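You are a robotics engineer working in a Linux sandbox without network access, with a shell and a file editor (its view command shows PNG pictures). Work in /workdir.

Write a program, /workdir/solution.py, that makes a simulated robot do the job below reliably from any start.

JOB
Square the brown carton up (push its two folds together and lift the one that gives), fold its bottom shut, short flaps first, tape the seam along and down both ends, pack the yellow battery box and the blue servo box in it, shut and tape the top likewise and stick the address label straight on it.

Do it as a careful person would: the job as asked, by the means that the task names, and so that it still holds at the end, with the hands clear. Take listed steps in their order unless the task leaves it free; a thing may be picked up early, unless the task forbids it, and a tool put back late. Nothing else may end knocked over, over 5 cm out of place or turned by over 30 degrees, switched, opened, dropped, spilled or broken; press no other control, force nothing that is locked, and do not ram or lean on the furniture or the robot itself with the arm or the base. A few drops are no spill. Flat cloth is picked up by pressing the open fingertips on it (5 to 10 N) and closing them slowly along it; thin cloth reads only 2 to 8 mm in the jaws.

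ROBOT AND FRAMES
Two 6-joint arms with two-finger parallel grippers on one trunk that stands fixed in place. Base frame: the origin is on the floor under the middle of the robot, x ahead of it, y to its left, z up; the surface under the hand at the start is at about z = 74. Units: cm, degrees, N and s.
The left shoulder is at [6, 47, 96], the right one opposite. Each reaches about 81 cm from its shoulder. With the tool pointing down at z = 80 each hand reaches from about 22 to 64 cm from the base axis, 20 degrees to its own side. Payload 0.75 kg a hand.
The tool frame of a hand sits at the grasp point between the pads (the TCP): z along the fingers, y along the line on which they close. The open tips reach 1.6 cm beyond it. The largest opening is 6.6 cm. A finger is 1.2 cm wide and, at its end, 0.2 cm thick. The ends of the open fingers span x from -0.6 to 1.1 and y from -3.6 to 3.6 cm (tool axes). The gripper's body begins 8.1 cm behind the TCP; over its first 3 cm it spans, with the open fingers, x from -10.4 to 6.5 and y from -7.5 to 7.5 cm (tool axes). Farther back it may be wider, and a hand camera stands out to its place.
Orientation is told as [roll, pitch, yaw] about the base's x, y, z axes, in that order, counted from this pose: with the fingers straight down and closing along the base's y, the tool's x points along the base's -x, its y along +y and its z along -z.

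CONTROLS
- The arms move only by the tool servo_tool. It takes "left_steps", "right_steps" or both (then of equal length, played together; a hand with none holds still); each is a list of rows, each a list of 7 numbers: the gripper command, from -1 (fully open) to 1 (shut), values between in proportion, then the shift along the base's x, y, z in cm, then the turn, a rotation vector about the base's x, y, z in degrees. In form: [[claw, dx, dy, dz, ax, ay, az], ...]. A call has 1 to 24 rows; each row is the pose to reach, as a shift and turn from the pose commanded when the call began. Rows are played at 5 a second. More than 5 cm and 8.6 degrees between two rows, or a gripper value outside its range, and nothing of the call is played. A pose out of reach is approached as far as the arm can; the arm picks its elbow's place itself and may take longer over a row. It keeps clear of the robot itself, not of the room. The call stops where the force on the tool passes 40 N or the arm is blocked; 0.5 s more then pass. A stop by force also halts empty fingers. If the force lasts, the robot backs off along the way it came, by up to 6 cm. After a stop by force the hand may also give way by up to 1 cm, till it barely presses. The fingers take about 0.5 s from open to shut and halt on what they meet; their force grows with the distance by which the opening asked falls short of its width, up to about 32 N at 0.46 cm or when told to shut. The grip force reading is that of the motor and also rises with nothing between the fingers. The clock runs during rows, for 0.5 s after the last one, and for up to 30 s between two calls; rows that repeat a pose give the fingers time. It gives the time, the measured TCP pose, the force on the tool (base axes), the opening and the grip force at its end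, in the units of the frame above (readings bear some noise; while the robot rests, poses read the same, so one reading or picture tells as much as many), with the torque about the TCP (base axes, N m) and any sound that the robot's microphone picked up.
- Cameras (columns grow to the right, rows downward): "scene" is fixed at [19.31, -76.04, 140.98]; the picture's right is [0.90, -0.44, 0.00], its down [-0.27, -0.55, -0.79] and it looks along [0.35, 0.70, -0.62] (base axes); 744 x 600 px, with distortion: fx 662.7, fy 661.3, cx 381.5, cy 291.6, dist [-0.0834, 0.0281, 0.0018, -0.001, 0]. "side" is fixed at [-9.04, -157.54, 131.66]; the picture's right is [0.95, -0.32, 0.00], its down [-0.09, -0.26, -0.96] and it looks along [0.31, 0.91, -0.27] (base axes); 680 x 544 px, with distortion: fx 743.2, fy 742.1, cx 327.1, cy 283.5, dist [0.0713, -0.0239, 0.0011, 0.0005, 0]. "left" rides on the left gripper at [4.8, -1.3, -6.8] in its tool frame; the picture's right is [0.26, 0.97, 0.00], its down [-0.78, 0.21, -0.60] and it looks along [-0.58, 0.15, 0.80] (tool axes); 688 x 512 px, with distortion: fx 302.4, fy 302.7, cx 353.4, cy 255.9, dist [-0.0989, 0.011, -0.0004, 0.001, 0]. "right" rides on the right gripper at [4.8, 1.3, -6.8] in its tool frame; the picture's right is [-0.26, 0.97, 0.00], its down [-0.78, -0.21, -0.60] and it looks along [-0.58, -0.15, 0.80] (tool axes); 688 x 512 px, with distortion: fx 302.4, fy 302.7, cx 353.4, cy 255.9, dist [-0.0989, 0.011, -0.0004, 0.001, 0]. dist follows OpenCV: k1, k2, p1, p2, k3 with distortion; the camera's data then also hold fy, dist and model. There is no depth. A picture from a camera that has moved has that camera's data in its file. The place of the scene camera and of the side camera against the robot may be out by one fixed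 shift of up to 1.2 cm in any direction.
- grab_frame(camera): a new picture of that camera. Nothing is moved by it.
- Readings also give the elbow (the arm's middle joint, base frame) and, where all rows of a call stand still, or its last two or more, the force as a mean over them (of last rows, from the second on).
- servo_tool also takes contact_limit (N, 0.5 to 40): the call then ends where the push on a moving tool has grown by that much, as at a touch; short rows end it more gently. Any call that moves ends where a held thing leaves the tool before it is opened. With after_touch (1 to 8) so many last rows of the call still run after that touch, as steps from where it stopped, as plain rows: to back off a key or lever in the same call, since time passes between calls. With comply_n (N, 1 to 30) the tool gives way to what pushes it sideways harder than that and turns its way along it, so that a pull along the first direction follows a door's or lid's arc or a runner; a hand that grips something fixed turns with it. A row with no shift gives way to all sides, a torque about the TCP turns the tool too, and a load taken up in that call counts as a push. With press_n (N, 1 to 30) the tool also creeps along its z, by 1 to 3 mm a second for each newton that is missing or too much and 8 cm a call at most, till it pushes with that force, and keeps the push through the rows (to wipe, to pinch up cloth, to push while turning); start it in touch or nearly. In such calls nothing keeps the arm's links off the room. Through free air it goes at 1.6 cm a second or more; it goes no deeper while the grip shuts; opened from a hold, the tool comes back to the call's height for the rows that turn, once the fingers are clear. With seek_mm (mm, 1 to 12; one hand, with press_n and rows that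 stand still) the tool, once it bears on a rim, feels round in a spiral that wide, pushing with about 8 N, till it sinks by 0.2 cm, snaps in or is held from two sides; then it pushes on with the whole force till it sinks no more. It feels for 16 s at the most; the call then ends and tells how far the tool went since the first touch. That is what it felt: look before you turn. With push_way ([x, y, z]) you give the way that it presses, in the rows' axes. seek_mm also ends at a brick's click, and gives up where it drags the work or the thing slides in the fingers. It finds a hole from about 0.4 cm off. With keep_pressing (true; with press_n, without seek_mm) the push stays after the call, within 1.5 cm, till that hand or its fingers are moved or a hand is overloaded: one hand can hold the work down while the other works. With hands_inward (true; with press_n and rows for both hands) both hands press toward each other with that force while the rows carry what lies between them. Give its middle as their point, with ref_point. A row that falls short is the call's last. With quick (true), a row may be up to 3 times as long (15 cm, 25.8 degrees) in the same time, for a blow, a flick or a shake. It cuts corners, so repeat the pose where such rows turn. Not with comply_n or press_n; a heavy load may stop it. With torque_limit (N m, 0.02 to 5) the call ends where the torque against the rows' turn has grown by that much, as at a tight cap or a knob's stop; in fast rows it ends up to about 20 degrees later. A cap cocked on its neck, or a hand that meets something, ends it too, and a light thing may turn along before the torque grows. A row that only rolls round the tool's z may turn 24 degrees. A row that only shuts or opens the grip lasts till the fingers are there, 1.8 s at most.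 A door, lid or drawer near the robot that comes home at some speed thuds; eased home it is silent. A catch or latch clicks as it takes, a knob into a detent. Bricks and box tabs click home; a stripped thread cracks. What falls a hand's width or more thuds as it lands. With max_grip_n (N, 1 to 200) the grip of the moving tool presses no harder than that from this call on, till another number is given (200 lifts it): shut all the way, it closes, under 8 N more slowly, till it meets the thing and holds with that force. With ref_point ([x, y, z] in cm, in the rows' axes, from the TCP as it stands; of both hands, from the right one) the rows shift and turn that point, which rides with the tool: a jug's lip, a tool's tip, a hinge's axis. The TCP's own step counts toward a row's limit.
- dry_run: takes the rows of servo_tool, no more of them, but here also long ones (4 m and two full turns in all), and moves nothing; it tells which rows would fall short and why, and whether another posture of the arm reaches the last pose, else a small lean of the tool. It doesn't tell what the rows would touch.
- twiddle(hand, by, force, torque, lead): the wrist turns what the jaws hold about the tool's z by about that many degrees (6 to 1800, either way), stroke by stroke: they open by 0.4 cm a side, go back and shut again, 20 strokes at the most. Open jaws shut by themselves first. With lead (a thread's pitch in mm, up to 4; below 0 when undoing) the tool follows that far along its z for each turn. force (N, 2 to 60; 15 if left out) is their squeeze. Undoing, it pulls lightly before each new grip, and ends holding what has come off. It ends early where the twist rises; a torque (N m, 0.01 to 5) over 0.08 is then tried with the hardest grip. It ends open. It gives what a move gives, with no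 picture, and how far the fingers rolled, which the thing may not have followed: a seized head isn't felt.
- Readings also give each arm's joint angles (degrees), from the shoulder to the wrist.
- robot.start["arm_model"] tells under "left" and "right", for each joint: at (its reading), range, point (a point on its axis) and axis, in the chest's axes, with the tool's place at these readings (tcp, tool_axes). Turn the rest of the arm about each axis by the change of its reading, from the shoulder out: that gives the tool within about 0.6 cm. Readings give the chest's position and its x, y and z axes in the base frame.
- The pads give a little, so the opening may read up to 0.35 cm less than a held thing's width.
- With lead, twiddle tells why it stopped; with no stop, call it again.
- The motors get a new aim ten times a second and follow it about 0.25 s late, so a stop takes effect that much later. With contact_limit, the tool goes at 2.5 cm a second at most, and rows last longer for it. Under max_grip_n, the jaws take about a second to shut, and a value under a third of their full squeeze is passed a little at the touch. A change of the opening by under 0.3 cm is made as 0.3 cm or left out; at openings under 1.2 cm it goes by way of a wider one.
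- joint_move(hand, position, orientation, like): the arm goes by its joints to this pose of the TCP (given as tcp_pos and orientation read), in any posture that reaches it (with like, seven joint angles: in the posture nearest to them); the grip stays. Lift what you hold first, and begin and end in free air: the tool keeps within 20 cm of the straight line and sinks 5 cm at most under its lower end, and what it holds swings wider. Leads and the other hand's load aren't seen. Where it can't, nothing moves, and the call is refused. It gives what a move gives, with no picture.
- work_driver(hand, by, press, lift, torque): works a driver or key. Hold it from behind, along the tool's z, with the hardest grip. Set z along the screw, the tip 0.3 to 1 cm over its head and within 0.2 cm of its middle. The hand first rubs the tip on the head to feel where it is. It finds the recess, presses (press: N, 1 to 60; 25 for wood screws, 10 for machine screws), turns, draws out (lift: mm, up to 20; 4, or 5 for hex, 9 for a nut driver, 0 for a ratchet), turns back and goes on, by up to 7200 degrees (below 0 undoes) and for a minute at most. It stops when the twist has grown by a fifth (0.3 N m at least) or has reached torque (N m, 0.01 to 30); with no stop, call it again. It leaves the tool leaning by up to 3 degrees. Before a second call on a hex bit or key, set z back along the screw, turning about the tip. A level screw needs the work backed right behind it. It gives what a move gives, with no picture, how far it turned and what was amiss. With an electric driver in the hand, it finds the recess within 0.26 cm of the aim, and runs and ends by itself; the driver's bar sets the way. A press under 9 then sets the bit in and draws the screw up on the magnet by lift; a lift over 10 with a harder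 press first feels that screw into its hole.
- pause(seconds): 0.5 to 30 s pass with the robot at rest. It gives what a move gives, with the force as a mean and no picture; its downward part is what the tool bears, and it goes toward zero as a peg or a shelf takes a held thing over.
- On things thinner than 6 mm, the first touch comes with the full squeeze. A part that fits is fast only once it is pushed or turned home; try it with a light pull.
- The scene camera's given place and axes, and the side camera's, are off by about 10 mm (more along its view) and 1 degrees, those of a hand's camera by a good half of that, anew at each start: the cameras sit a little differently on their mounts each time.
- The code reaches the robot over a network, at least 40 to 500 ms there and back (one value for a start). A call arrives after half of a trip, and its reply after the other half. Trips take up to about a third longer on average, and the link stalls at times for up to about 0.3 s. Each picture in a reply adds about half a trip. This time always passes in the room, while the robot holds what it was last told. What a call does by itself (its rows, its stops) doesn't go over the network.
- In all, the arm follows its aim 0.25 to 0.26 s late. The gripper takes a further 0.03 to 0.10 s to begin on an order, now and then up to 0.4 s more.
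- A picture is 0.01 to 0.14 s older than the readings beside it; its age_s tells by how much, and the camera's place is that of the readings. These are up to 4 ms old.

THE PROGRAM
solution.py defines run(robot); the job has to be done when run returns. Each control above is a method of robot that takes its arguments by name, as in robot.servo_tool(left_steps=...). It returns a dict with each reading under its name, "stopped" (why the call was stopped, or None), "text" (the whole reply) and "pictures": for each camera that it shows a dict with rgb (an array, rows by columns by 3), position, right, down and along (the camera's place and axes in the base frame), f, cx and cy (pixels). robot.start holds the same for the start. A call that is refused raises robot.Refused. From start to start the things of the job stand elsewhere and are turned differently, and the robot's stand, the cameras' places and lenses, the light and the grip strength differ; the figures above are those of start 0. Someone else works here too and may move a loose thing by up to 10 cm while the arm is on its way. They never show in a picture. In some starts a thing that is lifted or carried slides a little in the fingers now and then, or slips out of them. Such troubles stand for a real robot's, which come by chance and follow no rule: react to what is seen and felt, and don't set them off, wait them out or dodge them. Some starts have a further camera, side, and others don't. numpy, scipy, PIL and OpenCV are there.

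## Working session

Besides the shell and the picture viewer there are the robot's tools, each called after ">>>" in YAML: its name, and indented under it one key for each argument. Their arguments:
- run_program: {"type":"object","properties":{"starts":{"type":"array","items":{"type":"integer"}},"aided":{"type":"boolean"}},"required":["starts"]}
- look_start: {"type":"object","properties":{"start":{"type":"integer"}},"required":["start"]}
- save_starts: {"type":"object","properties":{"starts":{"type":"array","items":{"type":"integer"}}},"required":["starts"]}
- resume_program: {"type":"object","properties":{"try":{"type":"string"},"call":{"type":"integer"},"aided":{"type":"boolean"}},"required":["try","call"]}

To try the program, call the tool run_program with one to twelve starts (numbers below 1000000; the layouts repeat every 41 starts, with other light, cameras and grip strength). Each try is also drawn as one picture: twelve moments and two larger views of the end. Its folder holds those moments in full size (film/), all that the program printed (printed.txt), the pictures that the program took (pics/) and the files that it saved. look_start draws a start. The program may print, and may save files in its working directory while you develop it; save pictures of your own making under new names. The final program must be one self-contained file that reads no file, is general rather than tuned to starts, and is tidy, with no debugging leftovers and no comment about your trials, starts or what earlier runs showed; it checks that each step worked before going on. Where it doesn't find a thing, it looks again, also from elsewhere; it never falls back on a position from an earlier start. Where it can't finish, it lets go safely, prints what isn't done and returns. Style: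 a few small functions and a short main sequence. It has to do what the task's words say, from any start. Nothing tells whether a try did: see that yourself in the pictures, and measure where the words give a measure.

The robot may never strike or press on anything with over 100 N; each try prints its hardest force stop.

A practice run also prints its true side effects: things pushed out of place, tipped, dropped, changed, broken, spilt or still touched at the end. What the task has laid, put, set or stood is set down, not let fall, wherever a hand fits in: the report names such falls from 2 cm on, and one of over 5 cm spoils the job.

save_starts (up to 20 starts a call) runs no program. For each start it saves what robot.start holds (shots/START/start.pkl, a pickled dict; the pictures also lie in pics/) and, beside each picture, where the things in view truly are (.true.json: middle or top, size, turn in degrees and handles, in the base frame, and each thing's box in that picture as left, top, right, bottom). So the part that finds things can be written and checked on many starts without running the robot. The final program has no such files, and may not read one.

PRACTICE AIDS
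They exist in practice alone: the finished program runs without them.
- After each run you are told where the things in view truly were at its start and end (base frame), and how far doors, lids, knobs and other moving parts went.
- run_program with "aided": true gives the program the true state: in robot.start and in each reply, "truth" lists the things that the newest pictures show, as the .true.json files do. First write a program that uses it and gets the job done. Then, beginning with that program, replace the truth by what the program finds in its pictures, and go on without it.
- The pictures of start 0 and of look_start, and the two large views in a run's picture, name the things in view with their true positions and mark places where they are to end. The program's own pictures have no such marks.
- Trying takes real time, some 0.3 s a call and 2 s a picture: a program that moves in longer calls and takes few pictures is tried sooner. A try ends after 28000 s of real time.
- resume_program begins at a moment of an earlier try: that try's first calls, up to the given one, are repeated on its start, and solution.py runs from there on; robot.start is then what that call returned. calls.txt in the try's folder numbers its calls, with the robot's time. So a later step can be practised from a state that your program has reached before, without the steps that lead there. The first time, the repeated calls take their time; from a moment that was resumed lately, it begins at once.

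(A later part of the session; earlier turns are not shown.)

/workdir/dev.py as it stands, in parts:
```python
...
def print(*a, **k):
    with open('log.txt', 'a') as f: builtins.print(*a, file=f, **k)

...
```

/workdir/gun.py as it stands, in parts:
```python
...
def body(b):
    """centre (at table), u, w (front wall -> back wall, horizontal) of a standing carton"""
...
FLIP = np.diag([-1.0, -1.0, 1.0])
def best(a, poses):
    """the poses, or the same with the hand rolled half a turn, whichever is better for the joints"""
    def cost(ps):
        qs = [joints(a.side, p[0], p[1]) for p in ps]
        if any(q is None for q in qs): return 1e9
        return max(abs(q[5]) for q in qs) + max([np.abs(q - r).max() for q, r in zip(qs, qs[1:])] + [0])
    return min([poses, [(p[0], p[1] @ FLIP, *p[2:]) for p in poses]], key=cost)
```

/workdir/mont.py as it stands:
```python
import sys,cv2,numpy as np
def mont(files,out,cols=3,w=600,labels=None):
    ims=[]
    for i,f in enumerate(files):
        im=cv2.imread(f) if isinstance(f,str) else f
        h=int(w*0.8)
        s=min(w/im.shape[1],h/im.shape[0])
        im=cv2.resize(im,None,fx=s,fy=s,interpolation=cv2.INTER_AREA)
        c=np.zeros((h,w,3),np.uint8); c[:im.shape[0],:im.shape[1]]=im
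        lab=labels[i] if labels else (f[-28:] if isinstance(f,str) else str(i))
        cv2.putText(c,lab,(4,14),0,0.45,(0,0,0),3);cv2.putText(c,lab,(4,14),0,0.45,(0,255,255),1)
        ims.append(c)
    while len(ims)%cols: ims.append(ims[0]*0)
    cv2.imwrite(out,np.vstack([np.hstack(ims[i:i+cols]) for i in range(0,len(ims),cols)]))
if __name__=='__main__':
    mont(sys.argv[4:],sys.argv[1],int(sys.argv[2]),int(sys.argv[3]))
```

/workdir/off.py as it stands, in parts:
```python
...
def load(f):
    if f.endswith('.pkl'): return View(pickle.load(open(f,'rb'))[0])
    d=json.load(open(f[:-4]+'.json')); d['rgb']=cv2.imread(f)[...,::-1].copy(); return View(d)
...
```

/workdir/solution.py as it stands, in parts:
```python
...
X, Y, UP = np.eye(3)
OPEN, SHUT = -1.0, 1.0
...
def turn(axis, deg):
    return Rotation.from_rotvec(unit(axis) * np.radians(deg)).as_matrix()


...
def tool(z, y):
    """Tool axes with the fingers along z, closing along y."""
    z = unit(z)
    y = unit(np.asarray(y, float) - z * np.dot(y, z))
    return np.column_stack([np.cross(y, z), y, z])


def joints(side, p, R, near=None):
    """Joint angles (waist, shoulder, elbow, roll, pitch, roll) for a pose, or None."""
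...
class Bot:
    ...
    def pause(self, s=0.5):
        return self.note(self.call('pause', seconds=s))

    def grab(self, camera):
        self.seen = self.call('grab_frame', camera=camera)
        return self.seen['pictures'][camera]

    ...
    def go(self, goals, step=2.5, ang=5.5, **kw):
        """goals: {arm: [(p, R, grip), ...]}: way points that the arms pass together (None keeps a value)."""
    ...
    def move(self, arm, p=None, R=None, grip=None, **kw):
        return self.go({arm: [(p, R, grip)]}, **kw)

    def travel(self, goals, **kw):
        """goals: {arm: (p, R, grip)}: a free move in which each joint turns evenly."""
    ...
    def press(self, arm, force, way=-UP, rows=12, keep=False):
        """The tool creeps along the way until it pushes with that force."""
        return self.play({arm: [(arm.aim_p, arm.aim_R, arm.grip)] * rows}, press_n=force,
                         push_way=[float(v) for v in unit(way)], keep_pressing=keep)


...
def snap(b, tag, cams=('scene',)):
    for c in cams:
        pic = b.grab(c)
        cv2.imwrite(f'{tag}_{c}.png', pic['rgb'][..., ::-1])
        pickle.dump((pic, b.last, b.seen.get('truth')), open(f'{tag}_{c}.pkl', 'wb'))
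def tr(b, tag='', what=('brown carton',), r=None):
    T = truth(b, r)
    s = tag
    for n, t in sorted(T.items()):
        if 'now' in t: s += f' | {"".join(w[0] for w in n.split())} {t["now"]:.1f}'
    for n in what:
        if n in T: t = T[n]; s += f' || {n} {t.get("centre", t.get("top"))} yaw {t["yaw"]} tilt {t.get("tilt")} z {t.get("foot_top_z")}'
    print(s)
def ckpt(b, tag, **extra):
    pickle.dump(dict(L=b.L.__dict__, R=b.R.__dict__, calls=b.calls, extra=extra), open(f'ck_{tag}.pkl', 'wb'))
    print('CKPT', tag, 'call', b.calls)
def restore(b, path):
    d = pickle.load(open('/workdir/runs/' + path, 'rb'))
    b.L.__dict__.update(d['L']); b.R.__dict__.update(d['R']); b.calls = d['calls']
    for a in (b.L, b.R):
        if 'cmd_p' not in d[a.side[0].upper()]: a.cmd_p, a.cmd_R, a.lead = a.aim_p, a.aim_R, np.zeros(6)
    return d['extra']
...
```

```bash
cd /workdir; cat lib.py cam.py dev.py gun.py; cat b.sh l.sh
```

```text
import numpy as np
import cv2
from scipy.spatial.transform import Rotation

DOWN = np.diag([-1.0, 1.0, -1.0])      # tool axes with the fingers straight down
X, Y, UP = np.eye(3)
OPEN, SHUT = -1.0, 1.0
FRICTION = np.array([0.25, 1.0, 0.6, 0, 0.3, 0])   # degrees by which each joint trails its command
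JOINT_MIN = np.array([-175, -104, 16, -175, -105, -175])
JOINT_MAX = np.array([175, 70, 178, 175, 126, 175])


def unit(v):
    v = np.asarray(v, float)
    return v / np.linalg.norm(v)


def turn(axis, deg):
    return Rotation.from_rotvec(unit(axis) * np.radians(deg)).as_matrix()


def rotvec(R):
    return np.degrees(Rotation.from_matrix(R).as_rotvec())


def tool(z, y):
    """Tool axes with the fingers along z, closing along y."""
    z = unit(z)
    y = unit(np.asarray(y, float) - z * np.dot(y, z))
    return np.column_stack([np.cross(y, z), y, z])


def joints(side, p, R, near=None):
    """Joint angles (waist, shoulder, elbow, roll, pitch, roll) for a pose, or None."""
    s = 1 if side == 'right' else -1
    w = np.asarray(p) - 20 * R[:, 2] - [6, -47 * s, 96]
    a1 = np.arctan2(w[1], w[0])
    r, upper = np.hypot(w[0], w[1]), np.hypot(5.95, 30)
    d = np.hypot(r, w[2])
    c = (d * d - upper ** 2 - 900) / (60 * upper)
    if abs(c) > 1:
        return None
    bend, off = np.arccos(c), np.arctan2(5.95, 30)
    a2 = np.arctan2(r, w[2]) - np.arctan2(30 * np.sin(bend), upper + 30 * np.cos(bend)) - off
    a3 = bend + off
    M = (turn(UP, np.degrees(a1)) @ turn([0, 1, 0], np.degrees(a2 + a3))).T @ R
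    a5 = np.arccos(np.clip(M[2, 2], -1, 1))
    a4, a6 = np.arctan2(M[1, 2], M[0, 2]), np.arctan2(M[2, 1], -M[2, 0])
    both = [np.degrees([a1, a2, a3, a4, a5, a6]), np.degrees([a1, a2, a3, a4 + np.pi, -a5, a6 + np.pi])]
    both = [((q + 180) % 360 - 180) * [s, 1, 1, s, 1, s] for q in both]
    return both[0] if near is None else min(both, key=lambda q: np.abs(q - near).sum())


def forward(side, q):
    """The tool's pose at these joint angles."""
    s = 1 if side == 'right' else -1
    a1, a2, a3, a4, a5, a6 = q * np.array([s, 1, 1, s, 1, s])
    upper = turn(UP, a1) @ turn(Y, a2)
    fore = upper @ turn(Y, a3)
    R = fore @ turn(UP, a4) @ turn(Y, a5) @ turn(UP, a6)
    return np.array([6, -47 * s, 96]) + upper @ [5.95, 0, 30] + 30 * fore[:, 2] + 20 * R[:, 2], R


def slack(side, p, R):
    """How many degrees the nearest joint is from its end at this pose (below 0: out of reach)."""
    q = joints(side, p, R)
    return -99.0 if q is None else min(np.min(q - JOINT_MIN), np.min(JOINT_MAX - q))


class Arm:
    def __init__(self, side):
        self.side = side
        self.grip = OPEN
        self.aim_p = self.aim_R = None

    def read(self, r):
        s = self.side
        self.p = np.array(r[s + '_tcp_pos'], float)
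        self.R = Rotation.from_euler('xyz', r[s + '_orientation'], degrees=True).as_matrix() @ DOWN
        self.force = np.array(r.get(s + '_mean force', r[s + '_force']), float)
        self.torque = np.array(r[s + '_ft_torque'], float)
        self.width = r[s + '_width']
        self.q = np.delete(np.array(r[s + '_joint angles'], float), 2)
        if self.aim_p is None:
            self.rest()

    def rest(self):
        """Aim and command are where the tool is."""
        self.aim_p = self.cmd_p = self.p
        self.aim_R = self.cmd_R = self.R
        self.lead = np.zeros(6)

    def sync(self):
        """In free air, what the tool misses its aim by is an error in the command: the next move makes up for it."""
        self.cmd_p = self.cmd_p + self.p - self.aim_p
        self.cmd_R = self.R @ self.aim_R.T @ self.cmd_R

    def rows(self, path, lead):
        """Rows for servo_tool; with lead, each joint is sent ahead by what its friction holds it back."""
        rows, p0, R0 = [], self.cmd_p, self.cmd_R
        q0 = joints(self.side, self.aim_p, self.aim_R, self.q)
        for p, R, grip in path:
            self.aim_p, self.aim_R, self.grip = p, R, grip
            q = joints(self.side, p, R, q0)
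            if q is not None:
                if lead and q0 is not None:
                    self.lead = np.clip(self.lead + 8 * FRICTION * (q - q0), -FRICTION, FRICTION)
                p, R = forward(self.side, q + self.lead)
            self.cmd_p, self.cmd_R, q0 = p, R, q
            rows.append([float(grip), *map(float, p - p0), *map(float, rotvec(R @ R0.T))])
        return rows


class Bot:
    def __init__(self, robot):
        self.robot = robot
        self.L, self.R = Arm('left'), Arm('right')
        self.calls = 0
        self.last = robot.start
        if 'left_tcp_pos' in robot.start:
            self.note(robot.start)

    def note(self, r):
        self.last = r
        self.L.read(r)
        self.R.read(r)
        return r

    def call(self, name, **kw):
        self.calls += 1
        return getattr(self.robot, name)(**kw)

    def pause(self, s=0.5):
        return self.note(self.call('pause', seconds=s))

    def grab(self, camera):
        self.seen = self.call('grab_frame', camera=camera)
        return self.seen['pictures'][camera]

    def play(self, paths, free=False, lead=True, **kw):
        """paths: {arm: [(p, R, grip), ...]}, one pose a row. Gives the reason of a stop, or None."""
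        n = max(len(v) for v in paths.values())
        paths = {a: list(v) + [v[-1]] * (n - len(v)) for a, v in paths.items()}
        for a, v in paths.items():
            for k, (p, R, g) in enumerate(v):
                if slack(a.side, p, R) < 0:
                    print('REACH', a.side, k, len(v), p, R[:, 2], joints(a.side, p, R))
                    break
        feels = 'press_n' in kw or 'comply_n' in kw
        for i in range(0, n, 24):
            rows = {a.side + '_steps': a.rows(v[i:i + 24], lead and not feels) for a, v in paths.items()}
            r = self.note(self.call('servo_tool', **rows, **kw))
            why = r['stopped'] or ('out of reach' if 'out of reach' in r['text'] else None)
            if why:
                'changed by as much' in why or print('STOP', self.calls, why[:150], [l[:200] for l in r['text'].split('\n') if 'reach' in l])
            if why or feels:
                for a in paths:
                    a.rest()
            if why:
                return why
        if free:
            for a in paths:
                a.sync()
        return None

    def go(self, goals, step=2.5, ang=5.5, **kw):
        """goals: {arm: [(p, R, grip), ...]}: way points that the arms pass together (None keeps a value)."""
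        now = {a: (a.aim_p, a.aim_R, a.grip) for a in goals}
        paths = {a: [] for a in goals}
        for k in range(max(len(v) for v in goals.values())):
            to = {}
            for a, v in goals.items():
                g = tuple(v[min(k, len(v) - 1)]) + (None,) * 3
                to[a] = [now[a][i] if g[i] is None else np.asarray(g[i], float) for i in range(3)]
            n = max(max(np.linalg.norm(to[a][0] - now[a][0]) / step,
                        np.linalg.norm(rotvec(to[a][1] @ now[a][1].T)) / ang) for a in goals)
            n = max(1, int(np.ceil(n - 1e-6)))
            for a in goals:
                (p0, R0, _), (p1, R1, g) = now[a], to[a]
                w = np.radians(rotvec(R1 @ R0.T))
                paths[a] += [(p0 + (p1 - p0) * t, Rotation.from_rotvec(w * t).as_matrix() @ R0, float(g))
                             for t in np.arange(1, n + 1) / n]
            now = to
        return self.play(paths, **kw)

    def move(self, arm, p=None, R=None, grip=None, **kw):
        return self.go({arm: [(p, R, grip)]}, **kw)

    def travel(self, goals, **kw):
        """goals: {arm: (p, R, grip)}: a free move in which each joint turns evenly."""
        ends = {}
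        for a, (p, R, grip) in goals.items():
            q0 = joints(a.side, a.aim_p, a.aim_R, a.q)
            ends[a] = (a.q if q0 is None else q0, joints(a.side, p, R), a.grip if grip is None else grip)
        n = 1
        while True:
            paths = {a: [(*forward(a.side, q0 + (q1 - q0) * k / n), g) for k in range(n + 1)]
                     for a, (q0, q1, g) in ends.items()}
            if all(np.linalg.norm(s[0] - t[0]) < 3 and np.linalg.norm(rotvec(s[1] @ t[1].T)) < 6
                   for v in paths.values() for s, t in zip(v, v[1:])):
                return self.play({a: v[1:] for a, v in paths.items()}, free=True, **kw)
            n += 1

    def press(self, arm, force, way=-UP, rows=12, keep=False):
        """The tool creeps along the way until it pushes with that force."""
        return self.play({arm: [(arm.aim_p, arm.aim_R, arm.grip)] * rows}, press_n=force,
                         push_way=[float(v) for v in unit(way)], keep_pressing=keep)


class View:
    """A picture with its camera: projects points and casts rays, in the base frame."""

    def __init__(self, pic):
        self.rgb = np.asarray(pic['rgb'])
        self.p = np.array(pic['position'], float)
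        u, _, vt = np.linalg.svd(np.column_stack([pic['right'], pic['down'], pic['along']]))
        self.R = u @ vt
        self.K = np.array([[pic['f'], 0, pic['cx']], [0, pic.get('fy', pic['f']), pic['cy']], [0, 0, 1.0]])
        self.dist = np.array(pic.get('dist', np.zeros(5)), float)

    def project(self, P):
        c = (np.asarray(P, float) - self.p) @ self.R
        z = np.maximum(c[..., 2], 1e-3)
        x, y = c[..., 0] / z, c[..., 1] / z
        k1, k2, p1, p2, k3 = self.dist
        r2 = np.minimum(x * x + y * y, 3.0)
        k = 1 + r2 * (k1 + r2 * (k2 + r2 * k3))
        xd = x * k + 2 * p1 * x * y + p2 * (r2 + 2 * x * x)
        yd = y * k + p1 * (r2 + 2 * y * y) + 2 * p2 * x * y
        return np.stack([self.K[0, 0] * xd + self.K[0, 2], self.K[1, 1] * yd + self.K[1, 2]], -1)

    def rays(self, uv):
        uv = np.asarray(uv, float)
        stop = (cv2.TERM_CRITERIA_COUNT, 25, 0)
        n = cv2.undistortPointsIter(uv.reshape(-1, 1, 2), self.K, self.dist, None, None, stop).reshape(uv.shape)
        return np.concatenate([n, np.ones(uv.shape[:-1] + (1,))], -1) @ self.R.T

    def on_plane(self, uv, point, normal=UP):
        d = self.rays(uv)
        return self.p + d * (np.dot(np.asarray(point, float) - self.p, normal) / (d @ normal))[..., None]

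    def at_height(self, uv, z):
        return self.on_plane(uv, [0, 0, z])

    def sample(self, P, image=None):
        uv = self.project(P).astype(np.float32)
        return cv2.remap(self.rgb if image is None else image, uv[..., 0], uv[..., 1], cv2.INTER_LINEAR)

# ---------------------------------------------------------------- development helpers
import pickle, os
np.set_printoptions(precision=2, suppress=True, linewidth=160)
CAMT = {'left': (np.array([4.8, -1.3, -6.8]), np.array([[0.26, 0.97, 0], [-0.78, 0.21, -0.6], [-0.58, 0.15, 0.8]]).T),
        'right': (np.array([4.8, 1.3, -6.8]), np.array([[-0.26, 0.97, 0], [-0.78, -0.21, -0.6], [-0.58, -0.15, 0.8]]).T)}
def truth(b, r=None):
    r = r or b.last
    return {t['name'].replace('brown carton ', ''): t for t in r.get('truth', [])}
def st(b, tag='', arms='LR'):
    s = f'[{b.calls}] {tag} {str(b.last.get("stopped") or "")[:70]}'
    for n in arms:
        a = getattr(b, n)
        s += f'\n    {n} p={a.p} aim-p={a.aim_p - a.p} dR={rotvec(a.aim_R @ a.R.T).round(1)} F={a.force.round(1)} T={a.torque} w={a.width} q={a.q.round().astype(int)}'
    snd = [l for l in b.last['text'].split('\n') if not l.startswith(('left_', 'right_', 'chest', 'time_s', 'right joints', 'left joints', 'stopped in'))]
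    print(s, snd or '')
def snap(b, tag, cams=('scene',)):
    for c in cams:
        pic = b.grab(c)
        cv2.imwrite(f'{tag}_{c}.png', pic['rgb'][..., ::-1])
        pickle.dump((pic, b.last, b.seen.get('truth')), open(f'{tag}_{c}.pkl', 'wb'))
def tr(b, tag='', what=('brown carton',), r=None):
    T = truth(b, r)
    s = tag
    for n, t in sorted(T.items()):
        if 'now' in t: s += f' | {"".join(w[0] for w in n.split())} {t["now"]:.1f}'
    for n in what:
        if n in T: t = T[n]; s += f' || {n} {t.get("centre", t.get("top"))} yaw {t["yaw"]} tilt {t.get("tilt")} z {t.get("foot_top_z")}'
    print(s)
def ckpt(b, tag, **extra):
    pickle.dump(dict(L=b.L.__dict__, R=b.R.__dict__, calls=b.calls, extra=extra), open(f'ck_{tag}.pkl', 'wb'))
    print('CKPT', tag, 'call', b.calls)
def restore(b, path):
    d = pickle.load(open('/workdir/runs/' + path, 'rb'))
    b.L.__dict__.update(d['L']); b.R.__dict__.update(d['R']); b.calls = d['calls']
    for a in (b.L, b.R):
        if 'cmd_p' not in d[a.side[0].upper()]: a.cmd_p, a.cmd_R, a.lead = a.aim_p, a.aim_R, np.zeros(6)
    return d['extra']
def look_pose(side, at, frm, yhint):
    """tool pose that puts the hand camera at frm, looking to at"""
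    c, C = CAMT[side]
    u, _, vt = np.linalg.svd(C); C = u @ vt
    W = tool(np.array(at, float) - frm, yhint); W = np.column_stack([W[:, 1], -W[:, 0], W[:, 2]])
    R = W @ C.T
    return np.array(frm) - R @ c, R
import builtins
def print(*a, **k):
    with open('log.txt', 'a') as f: builtins.print(*a, file=f, **k)

def sf(b, tag=''):
    T = truth(b); c = T.get('brown carton', {})
    print(f'[{b.calls}] {tag} {str(b.last.get("stopped") or "")[:50]} L{b.L.p} F{b.L.force.round()} R{b.R.p} F{b.R.force.round()} ang {[T[n]["now"] for n in ("left wall", "right wall") if n in T]} {c.get("centre")} {c.get("yaw")} tilt {c.get("tilt")}')

def frame(b):
    t = truth(b)['brown carton']; a = np.radians(t['yaw']); u = np.array([np.cos(a), np.sin(a), 0])
    return np.array([*t['centre'][:2], 74.0]), u, np.cross(UP, u)
def frame(b):
    T = truth(b)
    if 'brown carton' not in T:
        for cam in ('scene', 'right', 'left'):
            b.grab(cam); b.pause(); T = truth(b)
            if 'brown carton' in T: break
    t = T['brown carton']; a = np.radians(t['yaw']); u = np.array([np.cos(a), np.sin(a), 0])
    return np.array([*t['centre'][:2], 74.0]), u, np.cross(UP, u)
TIP = np.array([0, 0, 1.6])
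def down(b, a, d=4.5):
    b.move(a, a.aim_p - d * UP, step=0.4, contact_limit=4, lead=False)
ROLLER = np.array([14.15, -5.05, 0])
def gun_R(psi, phi):
    s = turn(UP, psi) @ X; f = np.radians(phi)
    gx = np.cos(f) * s - np.sin(f) * UP; gy = np.sin(f) * s + np.cos(f) * UP
    return np.column_stack([gx, gy, np.cross(gx, gy)])
def gt(b, tag=''):
    t = truth(b).get('red tape gun'); print(f'[{b.calls}]', tag, b.R.p, b.R.force.round(1), b.R.torque, b.R.width, t and (t['centre'], t['yaw'], t['tilt'], t['foot_top_z']), [(n, v) for n, v in truth(b).items() if 'tape' in n and 'gun' not in n] or '', [l for l in b.last['text'].split('\n') if 'sound' in l or 'hear' in l] or '')
def body(b):
    """centre (at table), u, w (front wall -> back wall, horizontal) of a standing carton"""
    T = truth(b)
    if not all(n in T for n in ('left wall', 'right wall')):
        for cam in ('scene', 'side', 'right', 'left'):
            b.grab(cam)
        b.pause(); T = truth(b)
    l, r = np.array(T['left wall']['centre']), np.array(T['right wall']['centre'])
    u = unit((r - l) * [1, 1, 0]); c = (l + r) / 2
    return c, u, np.cross(UP, u)
def G(w): return 1 - 2 * w / 6.6
FLIP = np.diag([-1.0, -1.0, 1.0])
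def best(a, poses):
    """the poses, or the same with the hand rolled half a turn, whichever is better for the joints"""
    def cost(ps):
        qs = [joints(a.side, p[0], p[1]) for p in ps]
        if any(q is None for q in qs): return 1e9
        return max(abs(q[5]) for q in qs) + max([np.abs(q - r).max() for q, r in zip(qs, qs[1:])] + [0])
    return min([poses, [(p[0], p[1] @ FLIP, *p[2:]) for p in poses]], key=cost)
#!/bin/bash
cd /workdir; cat lib.py cam.py dev.py "$@" > solution.py; python3 -c "import solution"
#!/bin/bash
# l.sh [cols w glob...] : print the last run's log, make a montage
cd /workdir; d=$(ls -d runs/* | sort -V | tail -1); echo $d; cat $d/log.txt | cut -c1-${CUT:-200}
if [ -n "$1" ]; then c=$1; w=$2; shift 2; cd $d; python3 /workdir/mont.py /workdir/v/a.png $c $w $(eval ls -tr $@); fi
```

View /workdir/v/a.png

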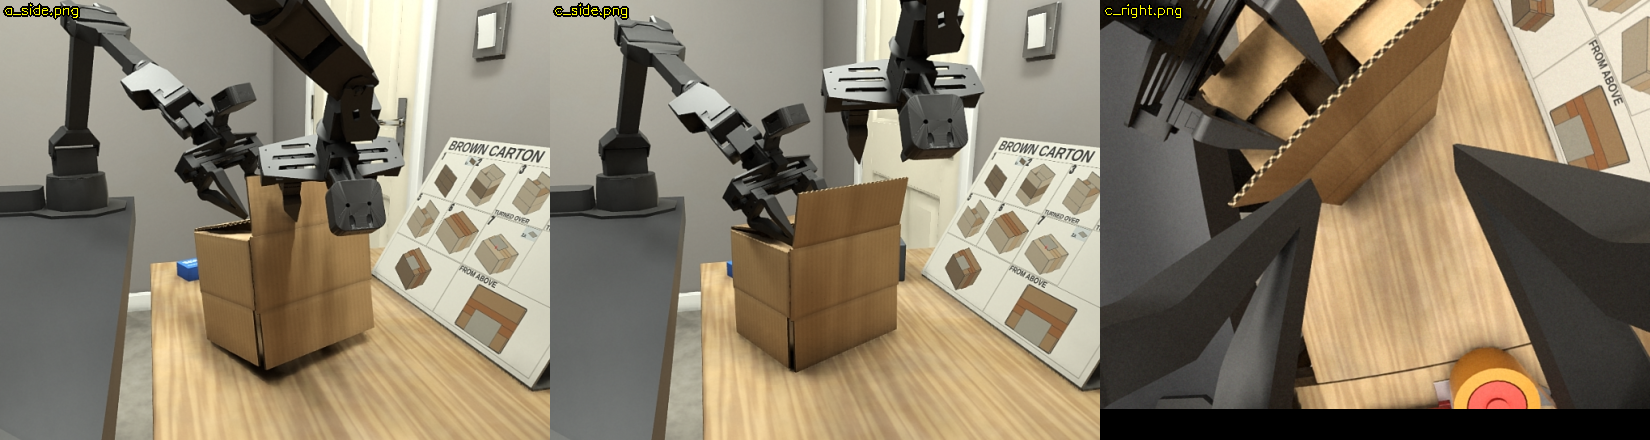

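```bash
cd /workdir; cat e.py; CUT=260 ./l.sh; ls runs/051*; ls runs
```

```text
def run(robot):
    b = Bot(robot); L, R = b.L, b.R
    restore(b, '049_start13/ck_w1.8.pkl'); b.grab('scene'); b.pause()
    c, u, w = body(b); yaw0 = np.degrees(np.arctan2(w[1], w[0]))
    def pinch(c, yaw, up=0):
        w = turn(UP, yaw) @ X
        return c + 7.5 * w + (4.55 + 5.5 + up) * UP, tool(-UP, w)
    b.move(L, L.aim_p + 6 * Y - 4 * X + 4 * UP); b.move(L, L.aim_p + 12 * Y); b.move(R, R.aim_p + 9 * UP)
    c1 = np.array([37, -8, c[2]])
    ps = best(R, [pinch(c, yaw0, 6), pinch(c, yaw0)] + [pinch(c + (c1 - c) * t, yaw0 + (-90 - yaw0) * t, 0.2) for t in np.linspace(0.1, 1, 10)])
    b.travel({R: (*ps[0], OPEN)})
    b.go({R: ps[1:2]}); b.move(R, grip=SHUT); b.pause(); print(R.width)
    b.go({R: ps[2:]}, step=1.2, ang=4)
    b.move(R, grip=-0.3); b.move(R, R.aim_p + 6 * UP); tr(b, 'turned'); ckpt(b, 't')
    c, u, w = body(b); print(c, u); u = -u; w = np.cross(UP, u)      # u far, w left
    def on(s, th, rad, out=0.0, up=0):
        t = np.radians(th); d = -s * w * np.sin(t) + UP * np.cos(t); n = s * w * np.cos(t) + UP * np.sin(t)
        return c + s * 7.17 * w + 4.55 * UP + rad * d + (0.3 + out) * n + up * UP
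    Rr = tool(w * np.sin(0.7) - UP * np.cos(0.7), u)
    d = turn(UP, -50) @ u; Rl = tool(d * np.sin(np.radians(48)) - UP * np.cos(np.radians(48)), np.cross(UP, d)); half = 3.4 * Rl[:, 1]
    r = lambda tip: (tip + 1 * u - 1.6 * Rr[:, 2], Rr, -0.5)
    l = lambda tip, al: (tip + al * u + half - 1.6 * Rl[:, 2], Rl, OPEN)      # the leading tip
    b.move(R, R.aim_p - 10 * w)
    PR = best(R, [r(on(-1, 0, 4.5, 6, 4)), r(on(-1, 0, 4.5, 4))] + [r(on(-1, t, 4.5)) for t in range(0, 91, 15)])
    b.travel({R: PR[0], L: l(on(1, 0, -1.5, 5, 4), 0)})
    b.go({R: PR[1:2], L: [l(on(1, 0, -1.5, 0.3), 0)]}, free=True)
    b.go({R: PR[2:]}, step=0.6); b.press(R, 8); tr(b, f'R down {R.force}')
    c, u, w = body(b); u = -u; w = np.cross(UP, u)
    b.go({L: [l(on(1, 0, -1.5, 2), 0), l(on(1, 0, 4.5, 2), -7)] + [l(on(1, t, 4.5), -7) for t in range(0, 81, 10)]}, step=0.7); tr(b, f'L folded {L.force}')
    snap(b, 'a', ['side'])
    b.go({L: [l(c + 6.0 * UP - 2.2 * w, -8.5)]}, step=0.6); tr(b, f'L slid {L.force}')
    b.press(L, 8, keep=True); tr(b, f'L press {L.force}', [])
    b.move(R, R.aim_p + 8 * UP - 4 * w); tr(b, 'R off'); snap(b, 'c', ['side', 'right'])
    ckpt(b, 'b')
runs/051_start13
0.23
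turned | bbf -12.0 | btf -1.8 | bw 92.0 | fbf -1.3 | ftf 1.4 | lbf 94.2 | ltf 8.2 | lw 88.0 | rbf 96.6 | rtf 1.1 | rw 88.0 || brown carton [37.8, -2.1, 85.6] yaw 180.0 tilt 90 z [81.1, 90.2]
CKPT t call 185
[37.5 -9.3 85.6] [-1.    0.01  0.  ]
STOP 189 stopped in row 17 (right hand): the force on the tool passed its limit at 40 N (the readings are from after the stop); the commanded pose is now the m []
R down [ 1.58 -5.28  9.43] | bbf -11.5 | btf -1.6 | bw 87.4 | fbf 5.0 | ftf 3.2 | lbf 94.1 | ltf 8.2 | lw 92.6 | rbf 96.6 | rtf 1.1 | rw 92.6 || brown carton [39.3, -2.3, 84.7] yaw -167.0 tilt 68 z [80.4, 89.0]
L folded [-3.  13.5  5.8] | bbf 1.8 | btf -1.6 | bw 92.8 | fbf 82.4 | ftf 1.6 | lbf 94.1 | ltf 8.2 | lw 87.2 | rbf 96.5 | rtf 1.1 | rw 87.2 || brown carton [37.1, -0.9, 85.5] yaw -155.0 tilt 82 z [81.0, 90.1]
L slid [-4.2 10.2  0.4] | bbf -10.0 | btf -1.7 | bw 92.8 | fbf 61.9 | ftf 1.9 | lbf 94.0 | ltf 8.2 | lw 87.2 | rbf 96.4 | rtf 1.1 | rw 87.2 || brown carton [35.0, 1.1, 85.6] yaw -151.0 tilt 90 z [81.1, 90.2]
L press [ 0.6  -0.19  4.84] | bbf -10.0 | btf -1.7 | bw 92.8 | fbf 77.2 | ftf 2.5 | lbf 94.0 | ltf 8.2 | lw 87.2 | rbf 99.0 | rtf 1.1 | rw 87.2
R off | bbf -10.0 | btf -1.7 | bw 92.8 | fbf 82.2 | ftf 2.5 | lbf 94.0 | ltf 8.2 | lw 87.2 | rbf 107.8 | rtf 1.1 | rw 87.2 || brown carton [34.9, 1.3, 85.6] yaw -152.0 tilt 90 z [81.1, 90.2]
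CKPT b call 198
a_side.pkl
a_side.png
c_right.pkl
c_right.png
c_side.pkl
c_side.png
calls.txt
ck_b.pkl
ck_t.pkl
film
film.png
log.txt
pics
printed.txt
solution.py
004_start0
005_start0
006_start32
007_start13
008_start13
009_start13
010_start38
011_start38
012_start38
013_start13
014_start13
015_start13
016_start13
017_start13
018_start13
019_start13
020_start13
020_start27
021_start13
022_start13
023_start13
024_start13
025_start13
026_start13
027_start13
028_start13
029_start13
030_start13
031_start13
032_start13
033_start13
034_start13
035_start13
036_start13
037_start13
038_start13
039_start13
040_start13
041_start17
042_start17
043_start17
044_start13
045_start13
046_start13
047_start13
048_start13
049_start13
050_start13
051_start13
```

View /workdir/start0/pics/000_scene.png

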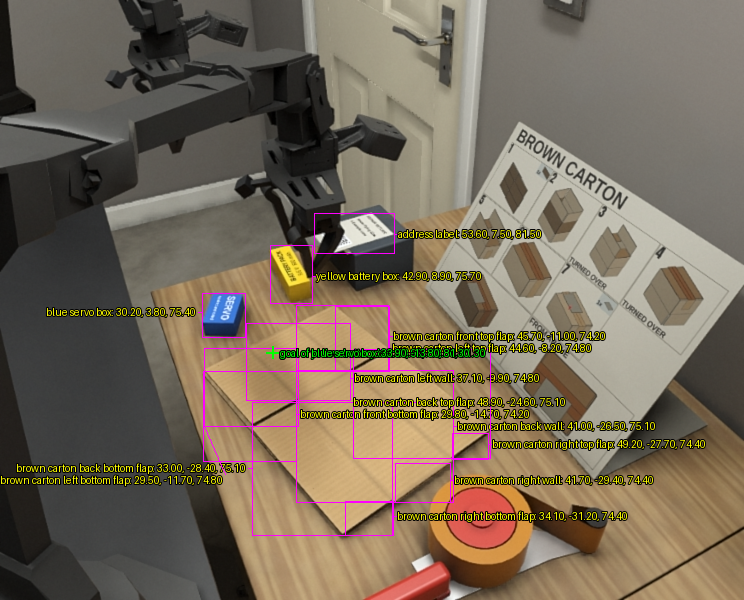

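```bash
cd /workdir; ls runs/041_start17 runs/042_start17 runs/043_start17 runs/005_start0 runs/006_start32 runs/016_start13; cat runs/043_start17/log.txt | cut -c1-220 | head -50; cat runs/043_start17/printed.txt | head -30; python3 - <<'E'
import json
for s in (0,17):
    d=json.load(open(f'/workdir/shots/{s}/pics/000_scene.true.json'))
    for t in (d if isinstance(d,list) else d.get('things',d)):
        if 'tape' in t['name'] or 'label' in t['name']: print(t)
E
```

```text
runs/005_start0:
calls.txt
film
film.png
g0_right.pkl
g0_right.png
g1_right.pkl
g1_right.png
g2_right.pkl
g2_right.png
g3_right.pkl
g3_right.png
g4_right.pkl
g4_right.png
pics
printed.txt
solution.py

runs/006_start32:
a_left.pkl
a_left.png
a_right.pkl
a_right.png
a_scene.pkl
a_scene.png
b_scene.pkl
b_scene.png
c10_scene.pkl
c10_scene.png
c20_scene.pkl
c20_scene.png
c35_scene.pkl
c35_scene.png
c50_scene.pkl
c50_scene.png
calls.txt
ck_a.pkl
film
film.png
pics
printed.txt
solution.py

runs/016_start13:
a_left.pkl
a_left.png
b_left.pkl
b_left.png
b_scene.pkl
b_scene.png
c_left.pkl
c_left.png
c_scene.pkl
c_scene.png
calls.txt
ck_a.pkl
ck_b.pkl
film
film.png
g_right.pkl
g_right.png
g_side.pkl
g_side.png
log.txt
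pics
printed.txt
solution.py

runs/041_start17:
calls.txt
ck_a.pkl
film
film.png
g0_right.pkl
g0_right.png
g1_right.pkl
g1_right.png
g1_scene.pkl
g1_scene.png
g2_right.pkl
g2_right.png
g2_scene.pkl
g2_scene.png
g3_left.pkl
g3_left.png
log.txt
pics
printed.txt
solution.py

runs/042_start17:
a_left.pkl
a_left.png
a_scene.pkl
a_scene.png
b_left.pkl
b_left.png
c1_left.pkl
c1_left.png
c3_left.pkl
c3_left.png
calls.txt
ck_a.pkl
d_left.pkl
d_left.png
d_scene.pkl
d_scene.png
e105_left.pkl
e105_left.png
e85_left.pkl
e85_left.png
e95_left.pkl
e95_left.png
f_left.pkl
f_left.png
film
film.png
g_left.pkl
g_left.png
g_scene.pkl
g_scene.png
log.txt
pics
printed.txt
solution.py

runs/043_start17:
a40_left.pkl
a40_left.png
a70_left.pkl
a70_left.png
b40_left.pkl
b40_left.png
b40_scene.pkl
b40_scene.png
b70_left.pkl
b70_left.png
b70_scene.pkl
b70_scene.png
calls.txt
film
film.png
log.txt
pics
printed.txt
solution.py
[26] down [ 44.72 -24.26  94.3 ] [ 0.5 -1.1  7.4] [-0.14 -0.08  0.09] 2.17 ([49.7, -25.3, 91.4], 8.0, 94, [74.7, 108.2])  
[27] down [ 44.72 -24.25  94.29] [-0.8 -0.9 12.2] [-0.14 -0.08  0.01] 2.17 ([49.7, -25.2, 91.4], 8.0, 94, [74.7, 108.2])  
[28] pull [ 37.11 -24.21  92.14] [7.2 0.  9.6] [ 0.33 -1.34  0.2 ] 2.52 ([43.3, -25.3, 90.5], -1.0, 89, [74.6, 106.4])  
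[30] up [ 33.95 -24.47  95.21] [ 5.1  2.1 -8.8] [-0.09  0.08 -0.21] 2.17 ([38.7, -25.6, 92.2], -3.0, 90, [75.7, 108.8])  
[36] down [ 35.73 -24.47  87.91] [-1.6 -0.5  4.4] [-0.32 -0.79  0.12] 2.26 ([43.2, -26.8, 87.6], -6.0, 89, [74.4, 100.8])  
[37] down [ 35.78 -24.47  87.87] [ 0.  -0.6  4.2] [-0.21 -0.7   0.07] 2.23 ([43.2, -26.8, 87.6], -6.0, 89, [74.4, 100.8])  
[38] pull [ 29.05 -24.47  82.98] [11.6 -0.1  4.8] [-0.12 -1.41  0.17] 2.73 ([37.0, -27.1, 83.8], -10.0, 82, [74.0, 93.7])  
STOP 40 out of reach ["right hand out of reach, approached as far as the arm can: row 2 (row 2: the arm would meet the robot's body; short by 0.8 cm and 0.0 degrees)"]
[40] up [ 28.53 -24.62  82.97] [ 8.3 -2.6 -3.7] [ 0.13 -1.57  0.01] 2.75 ([36.4, -27.3, 83.8], -10.0, 81, [74.0, 93.7])  
{'name': 'address label', 'centre': [53.6, 7.5, 81.5], 'size': [7.6, 11.4, 0.0], 'yaw': -87.0, 'tilt': 0, 'foot_top_z': [81.4, 81.6], 'box': [314, 213, 394, 253]}
{'name': 'address label', 'centre': [56.8, 4.1, 81.5], 'size': [7.6, 11.4, 0.0], 'yaw': -107.0, 'tilt': 0, 'foot_top_z': [81.4, 81.6], 'box': [302, 226, 366, 262]}
{'name': 'red tape gun', 'centre': [44.8, -46.2, 76.9], 'size': [30.7, 12.5, 5.8], 'yaw': 0.0, 'tilt': 0, 'foot_top_z': [74.0, 79.8], 'handles': [[35.4, -47.9, 76.9]], 'box': [350, 453, 606, 610]}
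```

```bash
cd /workdir/runs; python3 ../mont.py ../v/a.png 3 620 005_start0/g1_right.png 005_start0/g2_right.png 005_start0/g3_right.png 042_start17/b_left.png 042_start17/c3_left.png 042_start17/e95_left.png 042_start17/g_left.png 043_start17/a40_left.png 043_start17/b70_left.png
```

```text
(no output)
```

View /workdir/v/a.png

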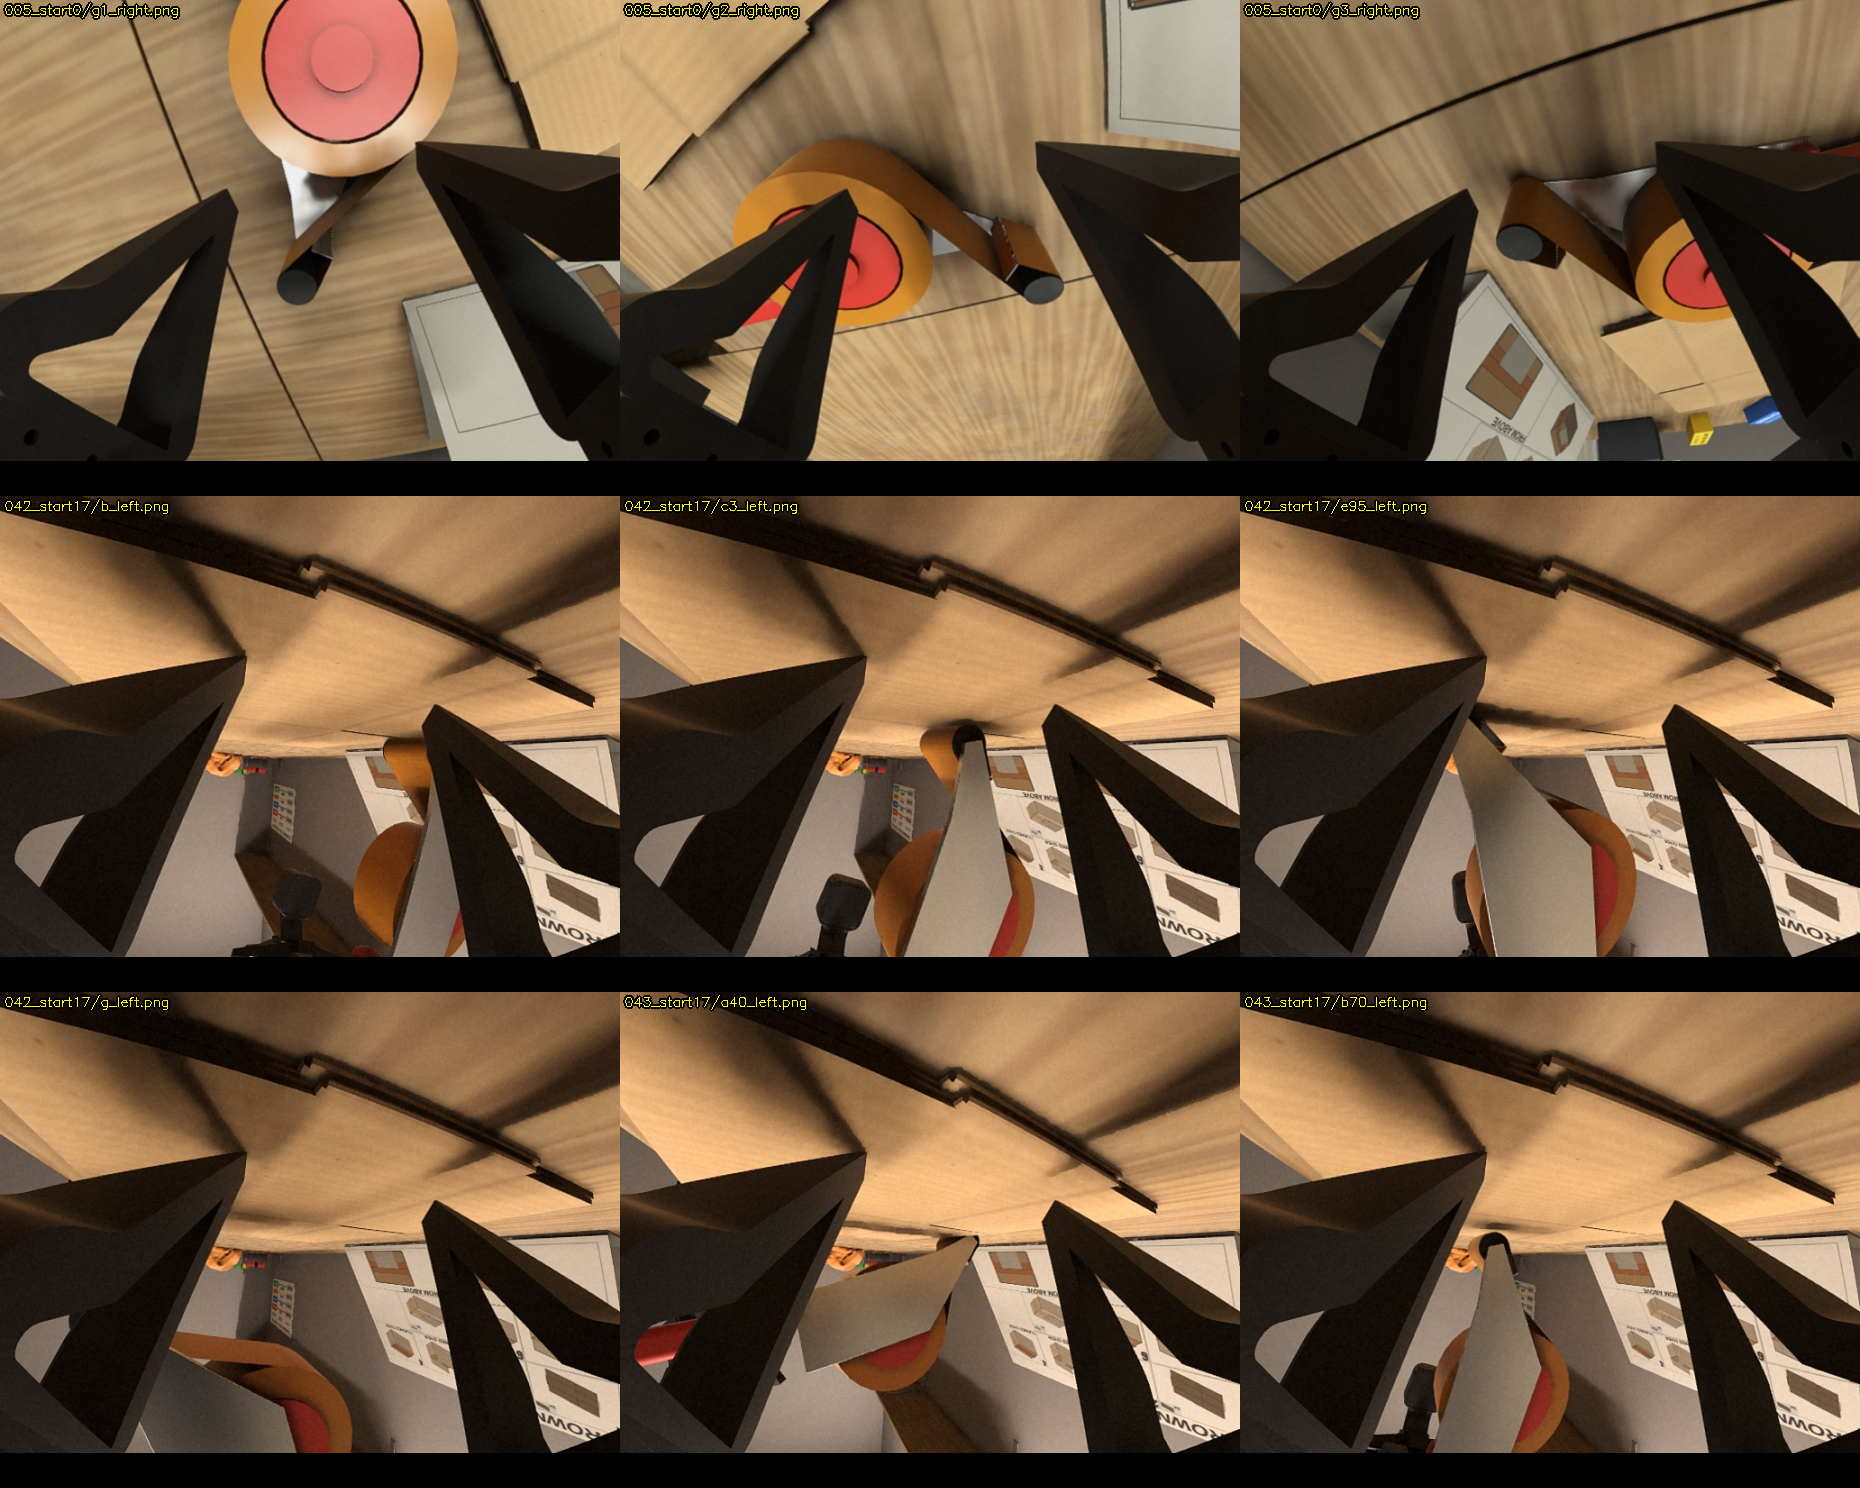

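```bash
cd /workdir
cat runs/041_start17/solution.py | sed -n '/^def run/,$p'
cat > e.py <<'E'
def run(robot):
    b = Bot(robot); L, R = b.L, b.R
    restore(b, '051_start13/ck_t.pkl'); b.grab('scene'); b.pause()
    c, u, w = body(b); u = -u; w = np.cross(UP, u); print(c, u)      # u far, w left
    def on(s, th, rad, out=0.0, up=0):
        t = np.radians(th); d = -s * w * np.sin(t) + UP * np.cos(t); n = s * w * np.cos(t) + UP * np.sin(t)
        return c + s * 7.17 * w + 4.55 * UP + rad * d + (0.3 + out) * n + up * UP
    b.move(R, R.aim_p - 6 * UP); b.move(R, grip=SHUT); b.pause(); b.press(R, 4, keep=True, rows=6); tr(b, f'R holds {R.force} {R.width}')
    Rr = tool(w * np.sin(0.7) - UP * np.cos(0.7), u)
    d = turn(UP, -50) @ u; Rl = tool(d * np.sin(np.radians(48)) - UP * np.cos(np.radians(48)), -np.cross(UP, d)); half = 3.4 * np.cross(UP, d)
    print(joints('left', c + 5 * UP, Rl), joints('left', c + 5 * UP, Rl @ FLIP))
    r = lambda tip: (tip + 4 * u - 1.6 * Rr[:, 2], Rr, SHUT)
    l = lambda tip, al: (tip + al * u + half - 1.6 * Rl[:, 2], Rl, OPEN)      # the leading tip
    b.travel({L: l(on(1, 0, 4.5, 6, 3), -5)})
    b.go({L: [l(on(1, 0, 4.5, 2), -5)]}, free=True)
    for th in (30, 60, 85):
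        b.go({L: [l(on(1, t, 4.5), -5) for t in range(th - 30, th + 1, 10)]}, step=0.7); tr(b, f'L {th} {L.force}')
    b.press(L, 7, keep=True, rows=8); tr(b, f'L press {L.force} {L.p}')
    snap(b, 'a', ['side', 'left'])
    b.move(R, grip=-0.3); b.move(R, R.aim_p + 5 * UP); b.move(R, R.aim_p - 6 * w, free=True)
    PR = best(R, [r(on(-1, -10, 4.5, 4, 3)), r(on(-1, -10, 4.5, 2))] + [r(on(-1, t, 4.5)) for t in range(-10, 86, 15)])
    b.travel({R: PR[0]})
    b.go({R: PR[1:]}, step=0.7); tr(b, f'R folded {R.force}'); b.press(R, 7, keep=True, rows=8); tr(b, f'R down {R.force} {R.p}')
    snap(b, 'b', ['side', 'left'])
    ckpt(b, 'a')
    b.move(L, L.p + 2 * UP); b.move(L, l(c + 6.0 * UP - 2.2 * w, -8.0)[0], step=0.7); tr(b, f'L slid {L.force} {L.p}')
    b.press(L, 8, keep=True); tr(b, f'L press {L.force} {L.p}', [])
    b.move(R, R.aim_p + 8 * UP - 4 * w); tr(b, 'R off'); snap(b, 'c', ['side', 'right', 'left', 'scene'])
    ckpt(b, 'b')
E
./b.sh gun.py e.py
```

```text
def run(robot):
    b = Bot(robot); L, R = b.L, b.R
    b.move(R, np.array([40, -44, 95.]), DOWN); b.grab('right'); b.pause(); gt(b, 'above')
    t = truth(b)['red tape gun']; g0 = np.array(t['centre']); G0 = turn(UP, t['yaw'])
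    grip = np.array([-4.8, -1.7, -0.5]); GR = DOWN
    b.move(R, g0 + G0 @ grip + 8 * UP, G0 @ GR, -0.5, free=True)
    b.move(R, g0 + G0 @ grip, step=1); snap(b, 'g0', ['right']); gt(b, 'down')
    b.move(R, grip=SHUT); b.pause(1); gt(b, 'shut')
    b.move(R, R.aim_p + 15 * UP, step=1.5); snap(b, 'g1', ['right', 'scene']); b.pause(); gt(b, 'lifted')
    def at(p, psi, phi):
        G = gun_R(psi, phi); return np.array(p, float) + G @ (grip - ROLLER), G @ GR
    b.move(R, R.aim_p + 14 * UP, step=1.5)
    b.go({R: [at([48, -25, 84], 0, 70)]}, step=1.5, ang=4, free=True); snap(b, 'g2', ['right', 'scene']); b.pause(); gt(b, 'hang'); st(b)
    b.travel({L: (np.array([38, -8, 80.]), tool(-UP + 0.9 * unit([0.4, -1, 0]), X), OPEN)})
    b.move(L, np.array([38, -8, 76.5])); b.press(L, 12, keep=True); snap(b, 'g3', ['left'])
    ckpt(b, 'a', grip=grip)
```

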